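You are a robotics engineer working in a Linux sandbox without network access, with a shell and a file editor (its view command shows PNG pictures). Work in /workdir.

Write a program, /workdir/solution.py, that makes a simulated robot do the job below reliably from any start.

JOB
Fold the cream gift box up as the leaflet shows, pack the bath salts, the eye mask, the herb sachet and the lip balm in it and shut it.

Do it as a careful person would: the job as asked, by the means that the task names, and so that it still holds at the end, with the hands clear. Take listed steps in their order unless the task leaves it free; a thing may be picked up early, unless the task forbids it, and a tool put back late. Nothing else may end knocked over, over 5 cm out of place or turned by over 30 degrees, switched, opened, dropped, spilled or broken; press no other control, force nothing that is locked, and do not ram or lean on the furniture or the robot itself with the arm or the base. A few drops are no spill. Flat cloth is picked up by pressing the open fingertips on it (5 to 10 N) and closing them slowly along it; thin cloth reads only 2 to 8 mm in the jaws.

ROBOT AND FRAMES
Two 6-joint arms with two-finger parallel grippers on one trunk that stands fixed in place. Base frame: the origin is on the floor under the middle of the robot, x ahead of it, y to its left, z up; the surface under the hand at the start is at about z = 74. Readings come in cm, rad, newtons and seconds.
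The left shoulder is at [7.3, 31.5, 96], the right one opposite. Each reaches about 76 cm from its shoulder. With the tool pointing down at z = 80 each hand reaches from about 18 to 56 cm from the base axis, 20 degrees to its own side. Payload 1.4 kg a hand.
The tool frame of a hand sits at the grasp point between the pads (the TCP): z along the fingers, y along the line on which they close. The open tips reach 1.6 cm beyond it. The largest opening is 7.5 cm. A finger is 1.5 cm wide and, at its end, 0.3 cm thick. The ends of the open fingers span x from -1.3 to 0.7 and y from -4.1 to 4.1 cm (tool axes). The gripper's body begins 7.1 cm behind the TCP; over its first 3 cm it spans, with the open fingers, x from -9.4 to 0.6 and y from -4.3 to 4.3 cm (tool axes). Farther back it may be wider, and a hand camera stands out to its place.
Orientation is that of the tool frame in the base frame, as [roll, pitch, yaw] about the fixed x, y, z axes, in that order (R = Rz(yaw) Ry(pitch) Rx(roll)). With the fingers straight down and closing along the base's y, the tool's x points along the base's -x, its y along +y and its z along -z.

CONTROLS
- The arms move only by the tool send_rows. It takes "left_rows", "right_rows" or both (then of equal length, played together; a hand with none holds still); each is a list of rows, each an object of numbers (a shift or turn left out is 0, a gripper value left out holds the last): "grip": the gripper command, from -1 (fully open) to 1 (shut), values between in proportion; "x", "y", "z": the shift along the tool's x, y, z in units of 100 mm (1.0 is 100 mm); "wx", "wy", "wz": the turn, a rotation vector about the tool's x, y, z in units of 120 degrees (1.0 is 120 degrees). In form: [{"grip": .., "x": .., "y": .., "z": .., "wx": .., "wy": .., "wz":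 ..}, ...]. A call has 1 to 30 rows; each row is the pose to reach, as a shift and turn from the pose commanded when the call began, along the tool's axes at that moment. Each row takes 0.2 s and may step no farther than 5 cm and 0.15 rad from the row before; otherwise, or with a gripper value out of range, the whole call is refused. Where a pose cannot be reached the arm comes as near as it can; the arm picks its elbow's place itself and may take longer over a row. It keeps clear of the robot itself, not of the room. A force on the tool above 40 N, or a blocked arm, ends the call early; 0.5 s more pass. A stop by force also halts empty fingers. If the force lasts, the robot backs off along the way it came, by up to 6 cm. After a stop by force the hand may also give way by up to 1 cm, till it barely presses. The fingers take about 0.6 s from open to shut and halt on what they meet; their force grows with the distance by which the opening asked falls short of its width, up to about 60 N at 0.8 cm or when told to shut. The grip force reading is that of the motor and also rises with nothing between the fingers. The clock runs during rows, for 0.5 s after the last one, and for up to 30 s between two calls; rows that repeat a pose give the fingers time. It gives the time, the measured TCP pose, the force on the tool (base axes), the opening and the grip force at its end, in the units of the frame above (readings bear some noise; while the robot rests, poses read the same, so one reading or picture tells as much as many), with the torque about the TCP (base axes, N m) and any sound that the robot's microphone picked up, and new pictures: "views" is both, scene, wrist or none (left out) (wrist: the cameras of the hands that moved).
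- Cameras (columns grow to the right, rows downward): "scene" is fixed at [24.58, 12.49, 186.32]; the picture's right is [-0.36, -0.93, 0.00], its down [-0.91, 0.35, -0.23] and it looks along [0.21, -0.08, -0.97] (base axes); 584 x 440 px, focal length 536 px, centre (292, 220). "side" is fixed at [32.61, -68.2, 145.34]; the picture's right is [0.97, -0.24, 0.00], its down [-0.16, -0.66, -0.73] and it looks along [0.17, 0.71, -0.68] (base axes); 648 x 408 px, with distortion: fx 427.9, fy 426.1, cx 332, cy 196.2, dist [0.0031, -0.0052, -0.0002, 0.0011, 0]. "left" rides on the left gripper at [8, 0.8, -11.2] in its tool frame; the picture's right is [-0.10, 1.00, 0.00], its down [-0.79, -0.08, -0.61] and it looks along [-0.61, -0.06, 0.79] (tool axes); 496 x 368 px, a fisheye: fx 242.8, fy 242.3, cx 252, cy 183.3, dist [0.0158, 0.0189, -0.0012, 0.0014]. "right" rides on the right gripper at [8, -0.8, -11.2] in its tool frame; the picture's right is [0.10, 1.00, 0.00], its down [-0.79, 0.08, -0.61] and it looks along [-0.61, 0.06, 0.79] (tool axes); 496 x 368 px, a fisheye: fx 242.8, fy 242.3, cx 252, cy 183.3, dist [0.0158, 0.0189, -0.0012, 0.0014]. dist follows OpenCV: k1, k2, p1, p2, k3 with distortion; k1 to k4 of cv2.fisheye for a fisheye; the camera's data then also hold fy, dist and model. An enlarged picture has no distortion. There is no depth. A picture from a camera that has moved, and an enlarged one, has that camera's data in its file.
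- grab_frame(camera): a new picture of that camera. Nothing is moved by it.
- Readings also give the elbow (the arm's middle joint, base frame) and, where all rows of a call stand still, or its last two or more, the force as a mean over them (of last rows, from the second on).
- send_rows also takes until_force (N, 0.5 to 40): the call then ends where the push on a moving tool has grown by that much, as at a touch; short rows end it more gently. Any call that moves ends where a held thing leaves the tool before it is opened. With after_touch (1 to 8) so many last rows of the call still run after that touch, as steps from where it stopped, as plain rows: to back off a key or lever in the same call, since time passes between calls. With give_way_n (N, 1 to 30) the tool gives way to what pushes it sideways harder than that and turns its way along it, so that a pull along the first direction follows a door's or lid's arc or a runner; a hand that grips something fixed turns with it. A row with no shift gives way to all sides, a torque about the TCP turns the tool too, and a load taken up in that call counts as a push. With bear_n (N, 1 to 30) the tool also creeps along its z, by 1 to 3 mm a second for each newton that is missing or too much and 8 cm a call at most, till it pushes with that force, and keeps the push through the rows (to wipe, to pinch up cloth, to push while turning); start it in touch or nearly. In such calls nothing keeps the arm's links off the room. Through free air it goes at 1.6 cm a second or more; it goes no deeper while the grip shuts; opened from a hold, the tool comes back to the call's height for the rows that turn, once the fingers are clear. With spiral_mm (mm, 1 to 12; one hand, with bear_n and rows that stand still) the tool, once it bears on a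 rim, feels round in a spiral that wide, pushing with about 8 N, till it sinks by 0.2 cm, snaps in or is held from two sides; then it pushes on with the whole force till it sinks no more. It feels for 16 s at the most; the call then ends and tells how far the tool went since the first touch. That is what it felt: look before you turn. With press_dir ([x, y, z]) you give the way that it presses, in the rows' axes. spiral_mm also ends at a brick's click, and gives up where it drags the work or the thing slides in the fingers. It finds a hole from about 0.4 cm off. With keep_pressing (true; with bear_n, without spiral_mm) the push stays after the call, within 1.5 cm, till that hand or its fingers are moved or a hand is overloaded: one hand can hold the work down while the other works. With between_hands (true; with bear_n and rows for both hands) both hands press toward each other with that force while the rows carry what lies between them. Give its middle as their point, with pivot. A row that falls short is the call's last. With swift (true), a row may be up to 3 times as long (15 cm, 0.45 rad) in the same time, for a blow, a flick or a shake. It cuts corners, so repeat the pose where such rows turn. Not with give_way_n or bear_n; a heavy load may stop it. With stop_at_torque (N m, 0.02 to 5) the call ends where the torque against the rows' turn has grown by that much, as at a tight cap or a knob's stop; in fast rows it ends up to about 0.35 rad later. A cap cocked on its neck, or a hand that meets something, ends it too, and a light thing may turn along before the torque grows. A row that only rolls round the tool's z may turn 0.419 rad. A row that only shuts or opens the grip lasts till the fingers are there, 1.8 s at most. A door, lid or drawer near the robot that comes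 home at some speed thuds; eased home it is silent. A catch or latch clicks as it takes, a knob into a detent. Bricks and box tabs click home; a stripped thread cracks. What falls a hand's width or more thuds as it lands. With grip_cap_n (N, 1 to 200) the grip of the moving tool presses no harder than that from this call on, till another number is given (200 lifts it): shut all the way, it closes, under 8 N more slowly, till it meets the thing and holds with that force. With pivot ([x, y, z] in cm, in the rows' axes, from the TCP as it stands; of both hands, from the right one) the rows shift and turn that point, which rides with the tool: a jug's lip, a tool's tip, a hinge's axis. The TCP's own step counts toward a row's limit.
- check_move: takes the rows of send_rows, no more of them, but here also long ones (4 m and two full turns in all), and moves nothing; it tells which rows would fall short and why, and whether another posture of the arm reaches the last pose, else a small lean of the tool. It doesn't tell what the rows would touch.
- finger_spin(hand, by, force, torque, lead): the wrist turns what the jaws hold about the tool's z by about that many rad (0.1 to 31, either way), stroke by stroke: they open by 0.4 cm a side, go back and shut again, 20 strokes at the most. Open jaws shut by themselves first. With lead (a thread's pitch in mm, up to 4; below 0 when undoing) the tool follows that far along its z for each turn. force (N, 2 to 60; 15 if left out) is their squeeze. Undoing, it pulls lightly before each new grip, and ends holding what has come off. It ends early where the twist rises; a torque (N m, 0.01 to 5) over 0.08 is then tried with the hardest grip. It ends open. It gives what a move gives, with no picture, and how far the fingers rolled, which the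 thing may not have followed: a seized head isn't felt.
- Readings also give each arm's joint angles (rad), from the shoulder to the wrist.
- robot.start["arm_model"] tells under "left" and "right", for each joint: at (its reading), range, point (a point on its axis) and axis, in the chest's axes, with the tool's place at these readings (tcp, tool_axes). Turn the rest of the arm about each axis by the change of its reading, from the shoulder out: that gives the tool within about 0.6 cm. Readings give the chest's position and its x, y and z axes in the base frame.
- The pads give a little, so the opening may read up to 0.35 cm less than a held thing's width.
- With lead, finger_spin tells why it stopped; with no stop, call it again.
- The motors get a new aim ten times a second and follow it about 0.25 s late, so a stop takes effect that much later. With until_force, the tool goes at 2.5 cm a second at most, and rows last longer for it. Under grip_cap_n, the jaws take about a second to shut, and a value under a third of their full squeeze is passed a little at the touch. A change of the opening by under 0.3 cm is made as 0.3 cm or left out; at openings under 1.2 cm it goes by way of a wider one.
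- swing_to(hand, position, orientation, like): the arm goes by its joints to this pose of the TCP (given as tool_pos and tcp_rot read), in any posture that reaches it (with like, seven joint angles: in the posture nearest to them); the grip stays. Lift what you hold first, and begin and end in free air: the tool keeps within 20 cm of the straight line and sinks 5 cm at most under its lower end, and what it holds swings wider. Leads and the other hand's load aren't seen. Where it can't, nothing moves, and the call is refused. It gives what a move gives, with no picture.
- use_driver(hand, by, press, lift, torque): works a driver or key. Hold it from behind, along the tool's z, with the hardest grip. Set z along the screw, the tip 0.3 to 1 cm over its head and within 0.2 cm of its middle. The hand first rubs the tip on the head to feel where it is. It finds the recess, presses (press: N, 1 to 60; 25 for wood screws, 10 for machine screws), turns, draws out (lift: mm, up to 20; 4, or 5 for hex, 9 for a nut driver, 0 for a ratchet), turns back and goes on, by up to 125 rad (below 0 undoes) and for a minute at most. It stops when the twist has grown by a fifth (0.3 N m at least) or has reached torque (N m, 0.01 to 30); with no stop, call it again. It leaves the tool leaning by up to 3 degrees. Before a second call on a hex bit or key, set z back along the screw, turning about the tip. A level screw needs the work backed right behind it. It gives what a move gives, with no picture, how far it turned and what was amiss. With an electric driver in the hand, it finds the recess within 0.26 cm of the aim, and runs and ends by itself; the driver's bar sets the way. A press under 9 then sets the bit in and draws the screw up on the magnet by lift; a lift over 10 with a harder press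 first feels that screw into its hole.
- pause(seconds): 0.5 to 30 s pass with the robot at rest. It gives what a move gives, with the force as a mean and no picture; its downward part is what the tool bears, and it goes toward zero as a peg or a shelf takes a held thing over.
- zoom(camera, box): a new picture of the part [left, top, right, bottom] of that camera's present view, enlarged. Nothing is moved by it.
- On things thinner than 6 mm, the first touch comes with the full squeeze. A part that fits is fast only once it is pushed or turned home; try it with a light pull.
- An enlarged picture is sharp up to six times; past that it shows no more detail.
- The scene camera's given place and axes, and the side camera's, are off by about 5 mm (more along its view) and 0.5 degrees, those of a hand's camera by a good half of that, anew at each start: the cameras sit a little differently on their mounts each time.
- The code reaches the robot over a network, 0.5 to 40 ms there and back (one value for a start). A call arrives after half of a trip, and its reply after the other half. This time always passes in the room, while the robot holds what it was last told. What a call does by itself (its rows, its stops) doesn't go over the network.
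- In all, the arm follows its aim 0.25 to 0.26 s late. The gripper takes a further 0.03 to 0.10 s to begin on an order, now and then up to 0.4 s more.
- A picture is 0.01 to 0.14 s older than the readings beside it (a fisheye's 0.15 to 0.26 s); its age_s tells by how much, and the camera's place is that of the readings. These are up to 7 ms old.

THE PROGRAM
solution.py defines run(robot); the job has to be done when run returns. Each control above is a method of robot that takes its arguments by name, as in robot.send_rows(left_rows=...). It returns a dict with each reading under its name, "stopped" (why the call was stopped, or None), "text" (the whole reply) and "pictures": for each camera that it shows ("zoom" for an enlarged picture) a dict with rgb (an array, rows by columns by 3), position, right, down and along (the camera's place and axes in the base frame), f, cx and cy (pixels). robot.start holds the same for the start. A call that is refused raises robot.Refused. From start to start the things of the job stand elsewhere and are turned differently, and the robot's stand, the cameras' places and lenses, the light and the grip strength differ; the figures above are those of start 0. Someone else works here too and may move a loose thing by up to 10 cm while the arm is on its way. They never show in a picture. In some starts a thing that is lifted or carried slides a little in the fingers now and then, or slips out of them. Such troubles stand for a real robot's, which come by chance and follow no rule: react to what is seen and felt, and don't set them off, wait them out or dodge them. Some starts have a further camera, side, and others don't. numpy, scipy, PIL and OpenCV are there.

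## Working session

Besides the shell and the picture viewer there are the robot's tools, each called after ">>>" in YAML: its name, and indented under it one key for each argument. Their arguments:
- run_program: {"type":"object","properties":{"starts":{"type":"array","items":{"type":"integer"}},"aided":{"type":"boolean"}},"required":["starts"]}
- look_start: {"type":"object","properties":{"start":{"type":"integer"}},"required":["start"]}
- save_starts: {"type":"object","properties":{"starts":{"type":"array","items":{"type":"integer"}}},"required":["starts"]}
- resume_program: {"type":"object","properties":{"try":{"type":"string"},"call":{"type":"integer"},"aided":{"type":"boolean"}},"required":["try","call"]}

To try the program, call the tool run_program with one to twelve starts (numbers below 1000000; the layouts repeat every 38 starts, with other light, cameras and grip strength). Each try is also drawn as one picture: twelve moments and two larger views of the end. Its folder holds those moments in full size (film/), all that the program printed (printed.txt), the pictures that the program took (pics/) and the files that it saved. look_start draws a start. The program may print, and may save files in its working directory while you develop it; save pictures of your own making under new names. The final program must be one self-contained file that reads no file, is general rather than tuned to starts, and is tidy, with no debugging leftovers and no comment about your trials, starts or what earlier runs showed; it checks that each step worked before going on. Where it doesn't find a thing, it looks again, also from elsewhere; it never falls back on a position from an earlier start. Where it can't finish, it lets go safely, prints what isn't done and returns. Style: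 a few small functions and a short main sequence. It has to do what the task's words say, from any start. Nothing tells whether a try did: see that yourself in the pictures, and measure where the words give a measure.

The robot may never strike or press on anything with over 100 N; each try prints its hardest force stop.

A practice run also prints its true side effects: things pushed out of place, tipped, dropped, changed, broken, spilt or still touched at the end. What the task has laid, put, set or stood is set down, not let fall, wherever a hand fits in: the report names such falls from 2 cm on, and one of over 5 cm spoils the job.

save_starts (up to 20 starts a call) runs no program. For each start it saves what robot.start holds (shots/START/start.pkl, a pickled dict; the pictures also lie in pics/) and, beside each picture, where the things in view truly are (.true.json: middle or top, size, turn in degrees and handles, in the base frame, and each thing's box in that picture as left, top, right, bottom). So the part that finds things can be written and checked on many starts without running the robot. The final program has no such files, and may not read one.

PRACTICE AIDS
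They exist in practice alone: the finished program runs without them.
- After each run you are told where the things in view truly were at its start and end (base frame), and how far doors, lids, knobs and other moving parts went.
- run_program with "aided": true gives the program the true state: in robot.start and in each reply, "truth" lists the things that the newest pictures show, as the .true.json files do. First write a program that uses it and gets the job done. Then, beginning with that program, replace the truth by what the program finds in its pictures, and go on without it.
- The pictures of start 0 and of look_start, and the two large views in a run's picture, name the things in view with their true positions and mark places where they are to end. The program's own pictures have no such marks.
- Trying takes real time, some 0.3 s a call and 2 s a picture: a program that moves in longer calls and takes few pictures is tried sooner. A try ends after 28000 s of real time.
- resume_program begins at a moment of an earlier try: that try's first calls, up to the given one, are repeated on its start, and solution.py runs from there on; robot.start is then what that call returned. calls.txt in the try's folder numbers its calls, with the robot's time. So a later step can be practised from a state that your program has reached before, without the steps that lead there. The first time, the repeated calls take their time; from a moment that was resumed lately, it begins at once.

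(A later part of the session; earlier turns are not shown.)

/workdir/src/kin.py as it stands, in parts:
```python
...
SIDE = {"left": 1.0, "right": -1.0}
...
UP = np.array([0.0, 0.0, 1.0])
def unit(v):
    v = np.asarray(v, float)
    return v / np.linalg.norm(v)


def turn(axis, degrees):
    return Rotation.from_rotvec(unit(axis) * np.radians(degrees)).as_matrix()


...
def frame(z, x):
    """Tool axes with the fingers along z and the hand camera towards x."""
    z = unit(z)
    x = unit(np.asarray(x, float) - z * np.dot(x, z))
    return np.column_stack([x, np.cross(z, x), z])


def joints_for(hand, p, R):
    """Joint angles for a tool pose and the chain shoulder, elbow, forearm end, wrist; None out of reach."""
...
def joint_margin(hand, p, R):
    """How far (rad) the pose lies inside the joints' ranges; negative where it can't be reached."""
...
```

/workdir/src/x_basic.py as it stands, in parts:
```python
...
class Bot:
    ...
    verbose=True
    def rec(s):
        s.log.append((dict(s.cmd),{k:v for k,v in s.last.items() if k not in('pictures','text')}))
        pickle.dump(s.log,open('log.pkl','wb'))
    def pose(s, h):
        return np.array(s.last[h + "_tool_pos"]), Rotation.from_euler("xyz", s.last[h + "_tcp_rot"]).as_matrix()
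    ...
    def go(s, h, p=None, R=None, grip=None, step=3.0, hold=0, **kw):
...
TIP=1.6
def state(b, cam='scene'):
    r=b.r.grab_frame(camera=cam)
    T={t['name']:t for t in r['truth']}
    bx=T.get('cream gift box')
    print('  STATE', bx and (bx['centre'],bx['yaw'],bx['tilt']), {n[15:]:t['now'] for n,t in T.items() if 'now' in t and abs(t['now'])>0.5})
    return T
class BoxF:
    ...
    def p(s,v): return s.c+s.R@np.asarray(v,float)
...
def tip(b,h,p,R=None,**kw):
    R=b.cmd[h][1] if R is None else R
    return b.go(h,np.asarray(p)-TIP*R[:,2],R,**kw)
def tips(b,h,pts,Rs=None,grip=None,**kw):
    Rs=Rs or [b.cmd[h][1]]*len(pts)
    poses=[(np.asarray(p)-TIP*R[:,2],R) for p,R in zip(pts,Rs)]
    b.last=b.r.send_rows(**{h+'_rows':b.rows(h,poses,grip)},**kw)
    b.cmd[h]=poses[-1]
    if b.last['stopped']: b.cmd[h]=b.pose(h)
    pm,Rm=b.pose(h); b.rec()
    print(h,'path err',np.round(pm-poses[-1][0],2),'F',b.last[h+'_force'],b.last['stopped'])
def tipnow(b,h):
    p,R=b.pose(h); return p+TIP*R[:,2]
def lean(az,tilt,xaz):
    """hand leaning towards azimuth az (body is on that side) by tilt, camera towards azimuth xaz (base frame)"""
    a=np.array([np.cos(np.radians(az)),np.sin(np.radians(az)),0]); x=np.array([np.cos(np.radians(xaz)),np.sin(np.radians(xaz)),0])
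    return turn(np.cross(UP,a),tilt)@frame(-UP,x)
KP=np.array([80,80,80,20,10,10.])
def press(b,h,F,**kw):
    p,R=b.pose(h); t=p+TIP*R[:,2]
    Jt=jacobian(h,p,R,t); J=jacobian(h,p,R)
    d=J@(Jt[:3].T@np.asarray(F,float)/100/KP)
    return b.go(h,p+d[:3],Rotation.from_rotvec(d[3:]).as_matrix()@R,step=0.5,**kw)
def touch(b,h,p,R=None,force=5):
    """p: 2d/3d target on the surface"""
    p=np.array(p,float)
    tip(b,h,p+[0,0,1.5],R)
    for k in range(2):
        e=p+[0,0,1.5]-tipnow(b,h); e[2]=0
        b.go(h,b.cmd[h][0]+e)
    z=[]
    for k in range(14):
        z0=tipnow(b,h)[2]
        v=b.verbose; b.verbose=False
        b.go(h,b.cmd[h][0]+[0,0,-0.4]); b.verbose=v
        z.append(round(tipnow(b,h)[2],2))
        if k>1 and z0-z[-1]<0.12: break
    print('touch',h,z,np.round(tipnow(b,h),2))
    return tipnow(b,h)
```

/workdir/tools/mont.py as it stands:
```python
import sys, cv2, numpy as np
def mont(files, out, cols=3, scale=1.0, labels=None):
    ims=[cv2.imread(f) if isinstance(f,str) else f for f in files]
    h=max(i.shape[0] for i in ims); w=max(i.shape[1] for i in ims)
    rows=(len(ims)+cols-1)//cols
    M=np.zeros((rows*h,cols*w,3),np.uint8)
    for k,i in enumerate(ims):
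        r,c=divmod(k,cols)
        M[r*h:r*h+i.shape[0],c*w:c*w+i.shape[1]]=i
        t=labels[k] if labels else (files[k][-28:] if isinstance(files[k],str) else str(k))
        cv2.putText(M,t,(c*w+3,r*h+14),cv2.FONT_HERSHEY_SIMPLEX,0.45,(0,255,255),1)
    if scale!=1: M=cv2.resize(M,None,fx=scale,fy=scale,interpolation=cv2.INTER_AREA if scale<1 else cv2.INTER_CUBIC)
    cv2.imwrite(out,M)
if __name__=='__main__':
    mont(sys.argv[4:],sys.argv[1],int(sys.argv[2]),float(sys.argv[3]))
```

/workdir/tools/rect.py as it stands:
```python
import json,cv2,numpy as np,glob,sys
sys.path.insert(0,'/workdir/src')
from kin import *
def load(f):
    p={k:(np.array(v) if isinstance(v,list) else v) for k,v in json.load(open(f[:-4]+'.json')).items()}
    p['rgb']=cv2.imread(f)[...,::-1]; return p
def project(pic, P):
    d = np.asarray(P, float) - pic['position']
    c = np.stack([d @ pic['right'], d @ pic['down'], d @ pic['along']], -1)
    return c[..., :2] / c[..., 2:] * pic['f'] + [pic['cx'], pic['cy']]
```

View /workdir/v/a.png

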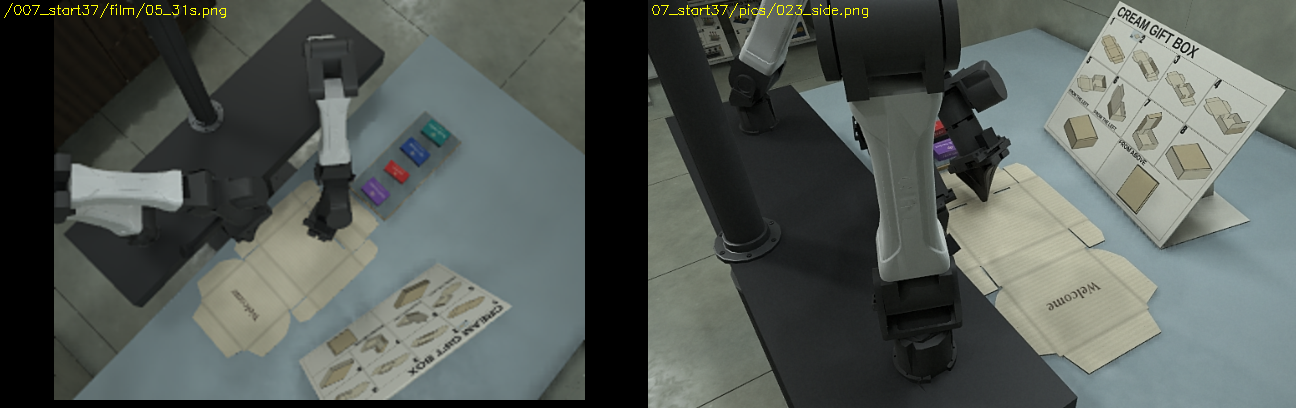

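```bash
cd /workdir
python3 - <<'EOF'
s=open('src/x_basic.py').read()
s=s.replace("""    def rec(s):
""","""    def rec(s):
        for k,v in s.last.items():
            if 'reach' in k or 'sound' in k or 'heard' in k: print('  !!',k,v)
""")
s=s.replace("z.append(round(tipnow(b,h)[2],2))","z.append(round(float(tipnow(b,h)[2]),2))")
open('src/x_basic.py','w').write(s)
EOF
cat > src/x2.py <<'EOF'
def run(robot):
    b = Bot(robot); b.verbose=False
    B=BoxF({t['name']:t for t in robot.start['truth']})
    b.go('right',[30,-25,95],grip=1)
    RL=lean(130,35,130)
    tip(b,'left',B.p([0,-5,8]),RL,grip=1)
    touch(b,'left',B.p([0,-5,0.3]))
    press(b,'left',[0,0,-14]); print(b.last['left_force'],tipnow(b,'left'))
    B=BoxF(state(b,'side'))
    RR=lean(-70,30,-90)
    tip(b,'right',B.p([-14.8,3,6]),RR)
    z0=touch(b,'right',B.p([-14.8,3,0]))[2]-74
    def st(): print(np.round(B.R.T@(tipnow(b,'right')-B.c),2),b.last['right_force']); state(b,'side')
    st()
    tip(b,'right',B.p([-12.8,3,z0-0.3]),step=0.4); st()
    def arc(a,r): return B.p([-8.65-r*np.cos(np.radians(a)),3,z0+r*np.sin(np.radians(a))])
    tips(b,'right',[arc(a,4.1-a/30*0.5) for a in range(3,31,3)]); st()
    tips(b,'right',[arc(a,3.6) for a in range(33,61,3)]); st()
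    for A in (60,80,100,120,140):
        tips(b,'right',[arc(a,3.8) for a in range(30,A+1,5)]); st()
        tips(b,'right',[arc(a,3.8) for a in range(A,14,-5)]); st()
    robot.pause(seconds=20); state(b,'side')
EOF
cat src/kin.py src/x_basic.py src/x2.py > solution.py
```

```text
(no output)
```

>>> run_program:
  starts: [37]
  aided: true

```text
start 37: the program ran to its end; ended at 90 s after 52 calls; force stops 0; side effects: gift box is still touched; picture: runs/008_start37/film.png
truly, at the start (base frame, cm): cream gift box middle [34.3, -6.1, 74.1], turned 176.0 degrees; bath salts middle [38.8, 39.3, 76.2], turned -179.0 degrees; cream gift box inside top [34.3, -6.3, 74.3], turned 176.0 degrees; eye mask middle [38.2, 31.7, 76.1], turned 176.0 degrees; herb sachet middle [37.7, 16.5, 76.1], turned 175.0 degrees; lip balm middle [38.3, 24.1, 76.2], turned -178.0 degrees; gift board middle [38.4, 27.9, 74.6], turned 178.0 degrees; cream gift box right side middle [23.3, -5.3, 74.1], turned to 0.0 degrees (shut 90.0, open 0.0); cream gift box right front ear middle [24.0, 5.1, 74.1], turned to -0.0 degrees (shut 90.0, open 0.0); cream gift box front wall middle [35.1, 4.2, 74.1], turned to -0.0 degrees (shut 90.0, open 0.0); cream gift box right back ear middle [22.5, -15.6, 74.1], turned to 0.0 degrees (shut 90.0, open 0.0); cream gift box wall top middle [35.3, 7.0, 74.1], turned to -0.0 degrees (shut 90.0, open 0.0); cream gift box back wall middle [33.6, -16.5, 74.1], turned to -0.0 degrees (shut 90.0, open 0.0); cream gift box inner wall middle [35.5, 9.7, 74.1], turned to 0.0 degrees (shut 90.0, open 0.0); cream gift box left side middle [45.4, -6.9, 74.1], turned to 0.0 degrees (shut 90.0, open 0.0); cream gift box left front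 ear middle [46.2, 3.6, 74.1], turned to -0.0 degrees (shut 90.0, open 0.0)
truly, at the end (base frame, cm): cream gift box middle [34.6, -6.4, 74.1], turned 176.0 degrees; bath salts middle [38.8, 39.3, 76.2], turned -179.0 degrees; cream gift box inside top [34.6, -6.6, 74.3], turned 176.0 degrees; eye mask middle [38.2, 31.7, 76.1], turned 176.0 degrees; herb sachet middle [37.7, 16.5, 76.1], turned 175.0 degrees; lip balm middle [38.3, 24.1, 76.2], turned -178.0 degrees; cream gift box front wall middle [35.4, 3.9, 74.1], turned to 0.0 degrees (shut 90.0, open 0.0); cream gift box left side middle [45.7, -7.3, 74.2], turned to 0.4 degrees (shut 90.0, open 0.0); cream gift box left back ear middle [44.9, -17.6, 74.2], turned to 0.0 degrees (shut 90.0, open 0.0); cream gift box wall top middle [35.6, 6.7, 74.2], turned to -0.0 degrees (shut 90.0, open 0.0); cream gift box inner wall middle [35.8, 9.4, 74.2], turned to -0.0 degrees (shut 90.0, open 0.0); cream gift box right front ear middle [24.3, 4.9, 74.2], turned to 0.0 degrees (shut 90.0, open 0.0); cream gift box right side middle [23.5, -5.6, 74.2], turned to 0.0 degrees (shut 90.0, open 0.0); cream gift box left front ear middle [46.5, 3.2, 74.2], turned to 0.0 degrees (shut 90.0, open 0.0); cream gift box back wall middle [33.8, -16.8, 74.1], turned to 0.0 degrees (shut 90.0, open 0.0); cream gift box left lid wing middle [43.1, -27.7, 74.2], turned to 0.0 degrees (shut 90.0, open 0.0)
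truly, parts that move: cream gift box right side turns from 90 (shut) to 0 (open) degrees: 0 at the start, 0 to 0 on the way, 0 at the end; cream gift box right front ear turns from 90 (shut) to 0 (open) degrees: -0 at the start, -0 to -0 on the way, 0 at the end; cream gift box front wall turns from 90 (shut) to 0 (open) degrees: -0 at the start, -0 to -0 on the way, 0 at the end; cream gift box right back ear turns from 90 (shut) to 0 (open) degrees: 0 at the start, 0 to 0 on the way, 0 at the end; cream gift box wall top turns from 90 (shut) to 0 (open) degrees: -0 at the start, -0 to -0 on the way, -0 at the end; cream gift box back wall turns from 90 (shut) to 0 (open) degrees: -0 at the start, -0 to -0 on the way, 0 at the end; cream gift box inner wall turns from 90 (shut) to 0 (open) degrees: 0 at the start, 0 to 0 on the way, -0 at the end; cream gift box left side turns from 90 (shut) to 0 (open) degrees: 0 at the start, 0 to 0.4 on the way, 0.4 at the end
touch left [76.1, 75.58, 75.26, 75.02, 74.99] [34.87 -1.43 74.99]
[-5.9, 5.5, 21.1] [34.78317827 -1.29779158 74.73907189]
  STATE ([34.5, -6.3, 74.1], 176.0, 0) {}
touch right [75.57, 75.2, 74.9, 74.52, 74.31, 74.13, 74.12] [ 49.33 -10.18  74.12]
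[-15.06   2.83   0.12] [-2.1, -1.6, 4.3]
  STATE ([34.5, -6.3, 74.1], 176.0, 0) {}
[-14.83   2.87   0.26] [7.1, 1.3, 1.3]
  STATE ([34.5, -6.3, 74.1], 176.0, 0) {}
right path err [ 0.23 -0.27 -0.72] F [6.9, 1.3, -1.7] None
[-12.01   3.27   1.19] [6.9, 1.3, -1.7]
  STATE ([34.5, -6.3, 74.1], 176.0, 0) {}
right path err [-0.12 -0.4  -0.69] F [5.9, 1.2, -1.2] None
[-10.34   3.42   2.54] [5.9, 1.2, -1.2]
  STATE ([34.5, -6.4, 74.1], 176.0, 0) {}
right path err [ 0.   -0.36 -0.63] F [4.8, 1.0, -1.1] None
[-10.56   3.38   2.78] [4.8, 1.0, -1.1]
  STATE ([34.5, -6.4, 74.1], 176.0, 0) {}
right path err [-0.16  0.03  0.34] F [-5.3, -1.5, 0.4] None
[-12.15   2.98   1.44] [-5.3, -1.5, 0.4]
  STATE ([34.5, -6.4, 74.1], 176.0, 0) {}
right path err [-0.13 -0.39 -0.66] F [1.4, 0.3, -0.7] None
[-9.19  3.41  3.2 ] [1.4, 0.3, -0.7]
  STATE ([34.5, -6.4, 74.1], 176.0, 0) {}
right path err [-0.21  0.02  0.39] F [-5.0, -0.6, 1.5] None
[-12.11   3.     1.49] [-5.0, -0.6, 1.5]
  STATE ([34.6, -6.4, 74.1], 176.0, 0) {}
right path err [ 0.05 -0.41 -0.66] F [5.3, 0.8, -1.4] None
[-8.06  3.42  3.2 ] [5.3, 0.8, -1.4]
  STATE ([34.6, -6.4, 74.1], 176.0, 0) {}
right path err [-0.25  0.03  0.32] F [-9.2, -2.0, 0.8] None
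[-12.06   2.99   1.42] [-9.2, -2.0, 0.8]
  STATE ([34.6, -6.4, 74.1], 176.0, 0) {}
right path err [-0.02 -0.36 -0.56] F [4.1, 2.1, -0.7] None
[-6.74  3.38  2.85] [4.1, 2.1, -0.7]
  STATE ([34.6, -6.4, 74.1], 176.0, 0) {}
right path err [-0.16  0.03  0.33] F [-6.4, -1.4, 1.2] None
[-12.16   2.98   1.43] [-6.4, -1.4, 1.2]
  STATE ([34.6, -6.4, 74.1], 176.0, 0) {}
right path err [-0.12 -0.37 -0.62] F [4.4, 1.4, -2.2] None
[-5.63  3.39  1.94] [4.4, 1.4, -2.2]
  STATE ([34.6, -6.4, 74.1], 176.0, 0) {}
right path err [-0.27 -0.06  0.36] F [-5.4, -1.4, 1.2] None
[-12.05   3.08   1.46] [-5.4, -1.4, 1.2]
  STATE ([34.6, -6.4, 74.1], 176.0, 0) {}
  STATE ([34.6, -6.4, 74.1], 176.0, 0) {}
```

```bash
cd /workdir; python3 - <<'EOF'
import sys; sys.path.insert(0,'/workdir/src')
from kin import *
import json,collections
np.set_printoptions(precision=2,suppress=True,linewidth=170)
A=collections.defaultdict(list)
for s in range(38):
    T={}
    for c in ['scene','right','left','side']:
        for t in json.load(open(f'/workdir/shots/{s}/pics/000_{c}.true.json'))['things']: T[t['name']]=t
    b=T['cream gift box'];c=np.array(b['centre']);R=turn(UP,b['yaw'])
    for n,t in T.items():
        if 'pivot' in t:
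            A[n[15:]].append(np.r_[R.T@(t['pivot']-c),R.T@(t['centre']-c)][[0,1,3,4]])
    if 'gift box leaflet' in T: print(s,T['gift box leaflet'])
for n,v in A.items(): print(n,len(v),np.mean(v,0))
im=cv2.imread('v/blank_raw.png').astype(float)
m=((im[...,2]-im[...,0])>38).astype(np.uint8)
m=cv2.morphologyEx(m,cv2.MORPH_OPEN,np.ones((2,2),np.uint8))
cs,_=cv2.findContours(m,cv2.RETR_CCOMP,cv2.CHAIN_APPROX_NONE)
for c in sorted(cs,key=cv2.contourArea)[::-1][:3]:
    a=cv2.approxPolyDP(c,1.6,True)[:,0]
    y=(a[:,0]-589)/30; x=(a[:,1]-462.5)/30
    th=0.0055
    print(np.c_[x+th*y,y-th*x].round(2).tolist())
EOF
```

```text
right side 38 [ 8.66  0.   11.12  0.01]
right back ear 38 [11.18  7.57 11.11 10.32]
right front ear 37 [ 11.18  -7.57  11.11 -10.5 ]
back wall 38 [ 0.    7.91  0.01 10.38]
right lid wing 22 [ 8.22 20.23 10.09 20.54]
front wall 37 [  0.01  -7.92   0.01 -10.38]
lid 18 [ 0.04 12.81  0.05 20.21]
wall top 37 [  0.   -12.81   0.01 -13.16]
inner wall 36 [  0.   -13.5    0.01 -15.91]
left side 27 [ -8.65  -0.   -11.12  -0.01]
left front ear 20 [-11.16  -7.57 -11.08 -10.49]
left back ear 5 [-11.19   7.55 -11.07  10.29]
lid flap 2 [ 0.1  27.6   0.12 29.64]
left lid wing 1 [-8.03 20.27 -9.92 20.64]
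[[-7.95, -18.09], [-6.65, -18.06], [-6.48, -18.1], [-6.15, -18.4], [-3.22, -18.38], [-2.95, -18.08], [2.95, -18.05], [3.22, -18.35], [6.22, -18.37], [6.52, -18.07], [8.02, -18.04], [8.09, -17.91], [8.27, -15.15], [8.35, -12.88], [8.45, -12.78], [8.78, -12.72], [8.77, -8.38], [8.64, -7.95], [8.78, -7.55], [8.98, -7.62], [8.95, -12.52], [9.01, -13.45], [12.28, -13.43], [13.32, -11.41], [13.31, -7.61], [13.48, -7.54], [13.49, 7.56], [13.29, 7.69], [13.28, 11.19], [12.26, 13.17], [8.99, 13.15], [8.96, 7.68], [8.76, 7.62], [8.59, 7.99], [8.59, 12.82], [8.35, 12.82], [8.22, 12.92], [8.22, 13.39], [8.29, 13.45], [8.96, 13.58], [9.69, 14.05], [10.6, 15.01], [11.31, 16.07], [12.22, 17.87], [12.22, 25.13], [11.86, 25.37], [8.36, 26.72], [8.23, 26.86], [8.27, 27.29], [8.17, 27.49], [7.77, 27.49], [7.64, 27.59], [6.59, 31.26], [6.42, 31.5], [-6.48, 31.47], [-7.6, 27.64], [-7.73, 27.48], [-7.97, 27.51], [-8.2, 27.38], [-8.24, 26.78], [-12.21, 25.17], [-12.19, 17.77], [-11.46, 16.33], [-10.6, 14.99], [-9.84, 14.15], [-8.91, 13.55], [-8.24, 13.41], [-8.18, 12.91], [-8.58, 12.78], [-8.57, 7.91], [-8.64, 7.65], [-8.74, 7.58], [-8.94, 7.72], [-8.94, 13.12], [-12.21, 13.13], [-12.35, 13.03], [-13.26, 11.21], [-13.24, 7.71], [-13.44, 7.54], [-13.46, -7.49], [-13.26, -7.69], [-13.28, -11.46], [-12.29, -13.47], [-8.96, -13.48], [-8.93, -7.65], [-8.73, -7.59], [-8.63, -7.69], [-8.59, -8.02], [-8.73, -8.39], [-8.77, -9.12], [-8.75, -12.49], [-8.69, -12.82], [-8.39, -12.82], [-8.29, -12.92], [-8.02, -18.06]]
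[[2.91, -7.38], [2.91, -7.02], [2.98, -6.95], [6.55, -6.94], [6.61, -7.0], [6.61, -7.34], [6.51, -7.44], [3.04, -7.45]]
[[-6.56, -7.4], [-6.56, -7.03], [-6.46, -6.96], [-2.95, -6.95], [-2.86, -7.12], [-2.86, -7.32], [-2.96, -7.45], [-6.42, -7.46]]
```

```bash
cd /workdir; cat > src/x4.py <<'EOF'
def run(robot):
    b = Bot(robot); b.verbose=False
    rng=np.random.default_rng(1)
    B=BoxF({t['name']:t for t in robot.start['truth']})
    for h in ('right','left'):
        s=SIDE[h]
        o='left' if h=='right' else 'right'
        b.go(o,[28,-s*45,100],frame(-UP,[-1,0,0]),grip=1)
        b.go(h,grip=1,hold=3)
        for k in range(7):
            while True:
                R=lean(s*rng.uniform(70,170),rng.uniform(0,35),s*rng.uniform(60,200))
                p=B.p([rng.uniform(-10,8),rng.uniform(-8,12),rng.uniform(5,9)])
                if joint_margin(h,p-TIP*R[:,2],R)>0.2: break
            tip(b,h,p,R)
            for j in range(3):
                d=rng.normal(size=3); d[2]*=0.5; d=unit(d)*2.5; w=unit(rng.normal(size=3))*0.15
                sg=(1,-1,1)[j]
                if j!=1: dd,ww=d,w
                tip(b,h,p+sg*dd,Rotation.from_rotvec(sg*ww).as_matrix()@R)
                tip(b,h,p,R,step=0.4,hold=2,views='wrist')
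        R=lean(s*120,30,s*120)
        tip(b,h,B.p([0,0,5]),R)
        touch(b,h,B.p([0,0,0.3]))
        for F in (2,8,16,0):
            press(b,h,[0,0,-F],hold=2,views='wrist')
        tip(b,h,B.p([0,0,12]),R)
EOF
cat src/kin.py src/x_basic.py src/x4.py > solution.py
```

```text
(no output)
```

>>> run_program:
  starts: [22]
  aided: true

```text
start 22: the program ran to its end; ended at 218 s after 130 calls; force stops 0; side effects: none; picture: runs/009_start22/film.png
truly, at the start (base frame, cm): cream gift box middle [43.4, -2.5, 74.1], turned 170.0 degrees; bath salts middle [50.8, 22.8, 76.2], turned 41.0 degrees; cream gift box inside top [43.4, -2.7, 74.3], turned 170.0 degrees; eye mask middle [46.4, 29.1, 76.1], turned 36.0 degrees; herb sachet middle [37.1, 41.1, 76.1], turned 35.0 degrees; lip balm middle [41.5, 34.8, 76.2], turned 42.0 degrees; cream gift box right side middle [32.5, -0.6, 74.1], turned to 0.0 degrees (shut 90.0, open 0.0); cream gift box right back ear middle [30.7, -10.8, 74.1], turned to 0.0 degrees (shut 90.0, open 0.0); cream gift box right front ear middle [34.3, 9.7, 74.1], turned to -0.0 degrees (shut 90.0, open 0.0); gift board middle [43.8, 31.8, 74.6], turned 38.0 degrees; cream gift box back wall middle [41.6, -12.7, 74.1], turned to -0.0 degrees (shut 90.0, open 0.0); cream gift box front wall middle [45.2, 7.7, 74.1], turned to -0.0 degrees (shut 90.0, open 0.0); cream gift box right lid wing middle [29.9, -21.0, 74.1], turned to 0.0 degrees (shut 90.0, open 0.0); cream gift box wall top middle [45.7, 10.4, 74.1], turned to -0.0 degrees (shut 90.0, open 0.0); cream gift box inner wall middle [46.2, 13.1, 74.1], turned to 0.0 degrees (shut 90.0, open 0.0); cream gift box lid middle [39.9, -22.4, 74.1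], turned to 0.0 degrees (shut 90.0, open 0.0)
truly, at the end (base frame, cm): cream gift box middle [43.6, -2.5, 74.2], turned 170.0 degrees; bath salts middle [50.8, 22.8, 76.2], turned 41.0 degrees; cream gift box inside top [43.5, -2.6, 74.3], turned 170.0 degrees; eye mask middle [46.4, 29.1, 76.1], turned 36.0 degrees; herb sachet middle [37.1, 41.1, 76.1], turned 35.0 degrees; lip balm middle [41.5, 34.8, 76.2], turned 42.0 degrees; cream gift box front wall middle [45.4, 7.8, 74.2], turned to 0.0 degrees (shut 90.0, open 0.0); cream gift box right side middle [32.6, -0.5, 74.2], turned to 0.0 degrees (shut 90.0, open 0.0); cream gift box left side middle [54.5, -4.4, 74.2], turned to 0.0 degrees (shut 90.0, open 0.0); cream gift box back wall middle [41.7, -12.7, 74.2], turned to 0.0 degrees (shut 90.0, open 0.0); cream gift box wall top middle [45.9, 10.5, 74.2], turned to -0.0 degrees (shut 90.0, open 0.0); cream gift box right front ear middle [34.5, 9.8, 74.2], turned to 0.0 degrees (shut 90.0, open 0.0); cream gift box inner wall middle [46.4, 13.2, 74.2], turned to -0.0 degrees (shut 90.0, open 0.0); cream gift box left front ear middle [56.3, 5.9, 74.2], turned to 0.0 degrees (shut 90.0, open 0.0); cream gift box right back ear middle [30.8, -10.7, 74.2], turned to 0.0 degrees (shut 90.0, open 0.0); cream gift box left back ear middle [52.7, -14.6, 74.2], turned to 0.0 degrees (shut 90.0, open 0.0)
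truly, parts that move: cream gift box right side turns from 90 (shut) to 0 (open) degrees: 0 at the start, 0 to 0 on the way, 0 at the end; cream gift box right back ear turns from 90 (shut) to 0 (open) degrees: 0 at the start, 0 to 0 on the way, 0 at the end; cream gift box right front ear turns from 90 (shut) to 0 (open) degrees: -0 at the start, -0 to -0 on the way, 0 at the end; cream gift box back wall turns from 90 (shut) to 0 (open) degrees: -0 at the start, -0 to -0 on the way, 0 at the end; cream gift box front wall turns from 90 (shut) to 0 (open) degrees: -0 at the start, -0 to -0 on the way, 0 at the end; cream gift box right lid wing turns from 90 (shut) to 0 (open) degrees: 0 at the start, 0 to 0 on the way, 0 at the end; cream gift box wall top turns from 90 (shut) to 0 (open) degrees: -0 at the start, -0 to -0 on the way, -0 at the end; cream gift box inner wall turns from 90 (shut) to 0 (open) degrees: 0 at the start, 0 to 0 on the way, -0 at the end
touch right [75.65, 75.39, 74.95, 74.75, 74.62, 74.59] [43.58 -2.32 74.59]
touch left [75.63, 75.28, 75.07, 74.97] [43.37 -2.29 74.97]
```

```bash
cd /workdir; cat > src/model.py <<'EOF'


# ---------------------------------------------------------------- the box
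# Box frame (cm): origin under the middle of the floor, x to its right side, y to the lid, z up.

TABLE = 74.0
CARD = 0.3


def mirrored(half):
    return half + [(-x, y) for x, y in reversed(half)]


def box_panels():
    """name: (parent, a point of the crease, the way out from the crease, outline in the flat blank)"""
    panels = {
        "floor": (None, (0, 0), (0, 0), mirrored([(8.65, -7.91), (8.65, 7.91)])),
        "front": ("floor", (0, -7.91), (0, -1), mirrored([(8.62, -7.91), (8.77, -8.4), (8.77, -12.81)])),
        "top": ("front", (0, -12.81), (0, -1), mirrored([(8.33, -12.81), (8.33, -13.5)])),
        "inner": ("top", (0, -13.5), (0, -1), mirrored([(8.32, -13.5), (8.03, -18.08), (6.5, -18.08), (6.2, -18.38),
                                                       (3.22, -18.38), (2.95, -18.08)])),
        "back": ("floor", (0, 7.91), (0, 1), mirrored([(8.6, 7.91), (8.6, 12.81)])),
        "lid": ("back", (0, 12.81), (0, 1), mirrored([(8.22, 12.81), (8.22, 27.6)])),
        "flap": ("lid", (0, 27.6), (0, 1), mirrored([(7.68, 27.6), (6.5, 31.62)])),
    }
    for s, tag in ((1, "+"), (-1, "-")):
        for name, parent, at, out, outline in (
            ("side", "floor", (8.65, 0), (1, 0), [(8.65, -7.57), (13.5, -7.57), (13.5, 7.57), (8.65, 7.57)]),
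            ("front ear", "side" + tag, (0, -7.57), (0, -1),
             [(8.95, -7.57), (8.95, -13.45), (12.28, -13.45), (13.3, -11.43), (13.3, -7.57)]),
            ("back ear", "side" + tag, (0, 7.57), (0, 1),
             [(8.95, 7.57), (13.28, 7.57), (13.28, 11.2), (12.26, 13.17), (8.95, 13.17)]),
            ("wing", "lid", (8.2, 0), (1, 0), [(8.2, 13.44), (8.95, 13.6), (9.75, 14.12), (10.6, 15.05), (11.4, 16.25),
                                               (12.22, 17.88), (12.22, 25.25), (8.2, 26.86)]),
        ):
            panels[name + tag] = (parent, (s * at[0], at[1]), (s * out[0], out[1]), [(s * x, y) for x, y in outline])
    return panels


PANELS = box_panels()
SLOTS = [[(s * 2.9, -7.45), (s * 6.55, -7.45), (s * 6.55, -6.96), (s * 2.9, -6.96)] for s in (1, -1)]


def rigid(R, t):
    T = np.eye(4)
    T[:3, :3], T[:3, 3] = R, t
    return T


def carry(T, points):
    return np.asarray(points, float) @ T[:3, :3].T + T[:3, 3]


def folded(angles):
    """For each panel, the map from the flat blank to the box frame at these crease angles (degrees)."""
    maps = {"floor": np.eye(4)}
    for name, (parent, at, out, _) in PANELS.items():
        if parent:
            R = turn(np.cross([*out, 0], UP), angles.get(name, 0.0))
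            pivot = np.array([*at, CARD / 2])
            maps[name] = maps[parent] @ rigid(R, pivot - R @ pivot)
    return maps
EOF
cat > src/cam.py <<'EOF'


# ---------------------------------------------------------------- cameras

def camera_pose(pic):
    return rigid(np.column_stack([pic["right"], pic["down"], pic["along"]]), pic["position"])


def pixels(pic, c):
    """Pixel indices (column, row) of points given in the camera's own axes."""
    z = np.maximum(c[..., 2], 1e-6)
    if pic.get("model") == "fisheye":
        r = np.hypot(c[..., 0], c[..., 1]) + 1e-9
        a = np.arctan2(r, c[..., 2])
        k = pic["dist"]
        scale = a * (1 + a ** 2 * (k[0] + a ** 2 * (k[1] + a ** 2 * (k[2] + a ** 2 * k[3])))) / r
        x, y = c[..., 0] * scale, c[..., 1] * scale
    else:
        x, y = c[..., 0] / z, c[..., 1] / z
    return np.stack([x * pic["f"] + pic["cx"] - 0.5, y * pic.get("fy", pic["f"]) + pic["cy"] - 0.5], -1)


def sample(image, uv):
    uv = np.asarray(uv, np.float32)
    flat = uv.reshape(-1, uv.shape[-2], 2) if uv.ndim > 2 else uv[None]
    out = cv2.remap(image, flat, None, cv2.INTER_LINEAR, borderMode=cv2.BORDER_REPLICATE)
    return out.reshape(uv.shape[:-1] + image.shape[2:])
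EOF
cat > tools/lib.py <<'EOF'
import sys,json,glob,pickle,os
sys.path.insert(0,'/workdir/tools')
from mont import mont
for _f in os.environ.get('MODS','kin model cam').split():
    exec(open(f'/workdir/src/{_f}.py').read())
np.set_printoptions(precision=2,suppress=True,linewidth=170)
def load(f):
    p={k:(np.array(v) if isinstance(v,list) else v) for k,v in json.load(open(f[:-4]+'.json')).items()}
    p['rgb']=np.ascontiguousarray(cv2.imread(f)[...,::-1]); return p
def truthT(T):
    if isinstance(T,list): T={t['name']:t for t in T}
    t=T['cream gift box']; return rigid(turn(UP,t['yaw']),[*t['centre'][:2],74.0])
EOF
cat > tools/t1.py <<'EOF'
from lib import *
L=pickle.load(open('runs/009_start22/log.pkl','rb'))
fs=sorted(f for f in glob.glob('runs/009_start22/pics/*.png') if '/000' not in f)
Tb=rigid(turn(UP,170),[43.4,-2.5,74])
ims=[]
for f in fs[::4]:
    p=load(f); im=p['rgb'][...,::-1].copy()
    C=np.linalg.inv(camera_pose(p))@Tb
    for n,(_,_,_,o) in PANELS.items():
        o=np.array(o); o=np.concatenate([np.linspace(a,b,12) for a,b in zip(o,np.roll(o,-1,0))])
        u=pixels(p,carry(C,np.c_[o,np.full(len(o),.3)]))
        cv2.polylines(im,[(u*16).astype(np.int32)],True,(0,0,255),1,cv2.LINE_AA,4)
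    ims.append(im)
mont(ims[:12],'v/a.png',4,0.9,labels=[f[-14:] for f in fs[::4]])
EOF
PYTHONPATH=tools python3 tools/t1.py
```

```text
Traceback (most recent call last):
  File "/workdir/tools/t1.py", line 1, in <module>
    from lib import *
  File "/workdir/tools/lib.py", line 3, in <module>
    from mont import mont
  File "/workdir/tools/mont.py", line 1, in <module>
    import sys, cv2, numpy as np
ModuleNotFoundError: No module named 'cv2'
```

View /workdir/v/a.png

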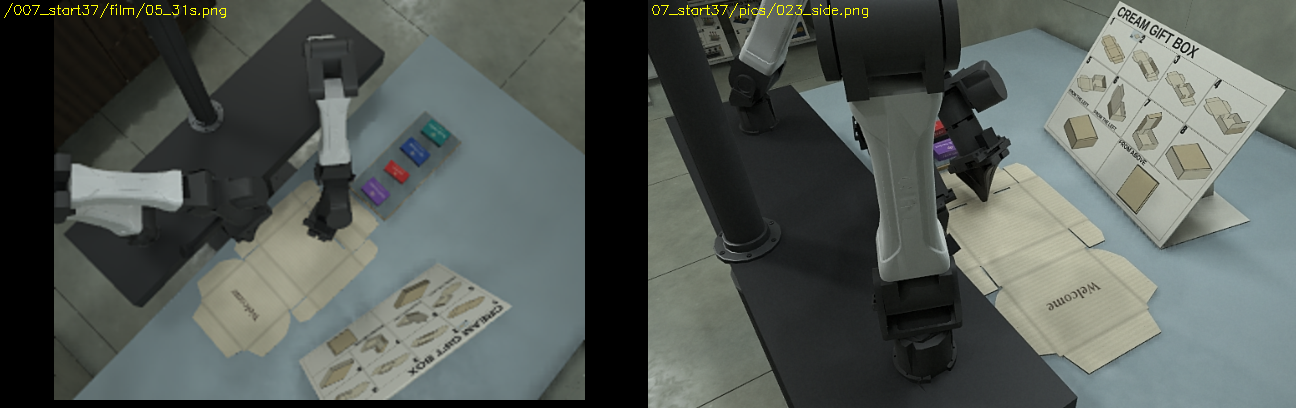

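```bash
cd /workdir; python3 tools/t1.py
```

```text
(no output)
```

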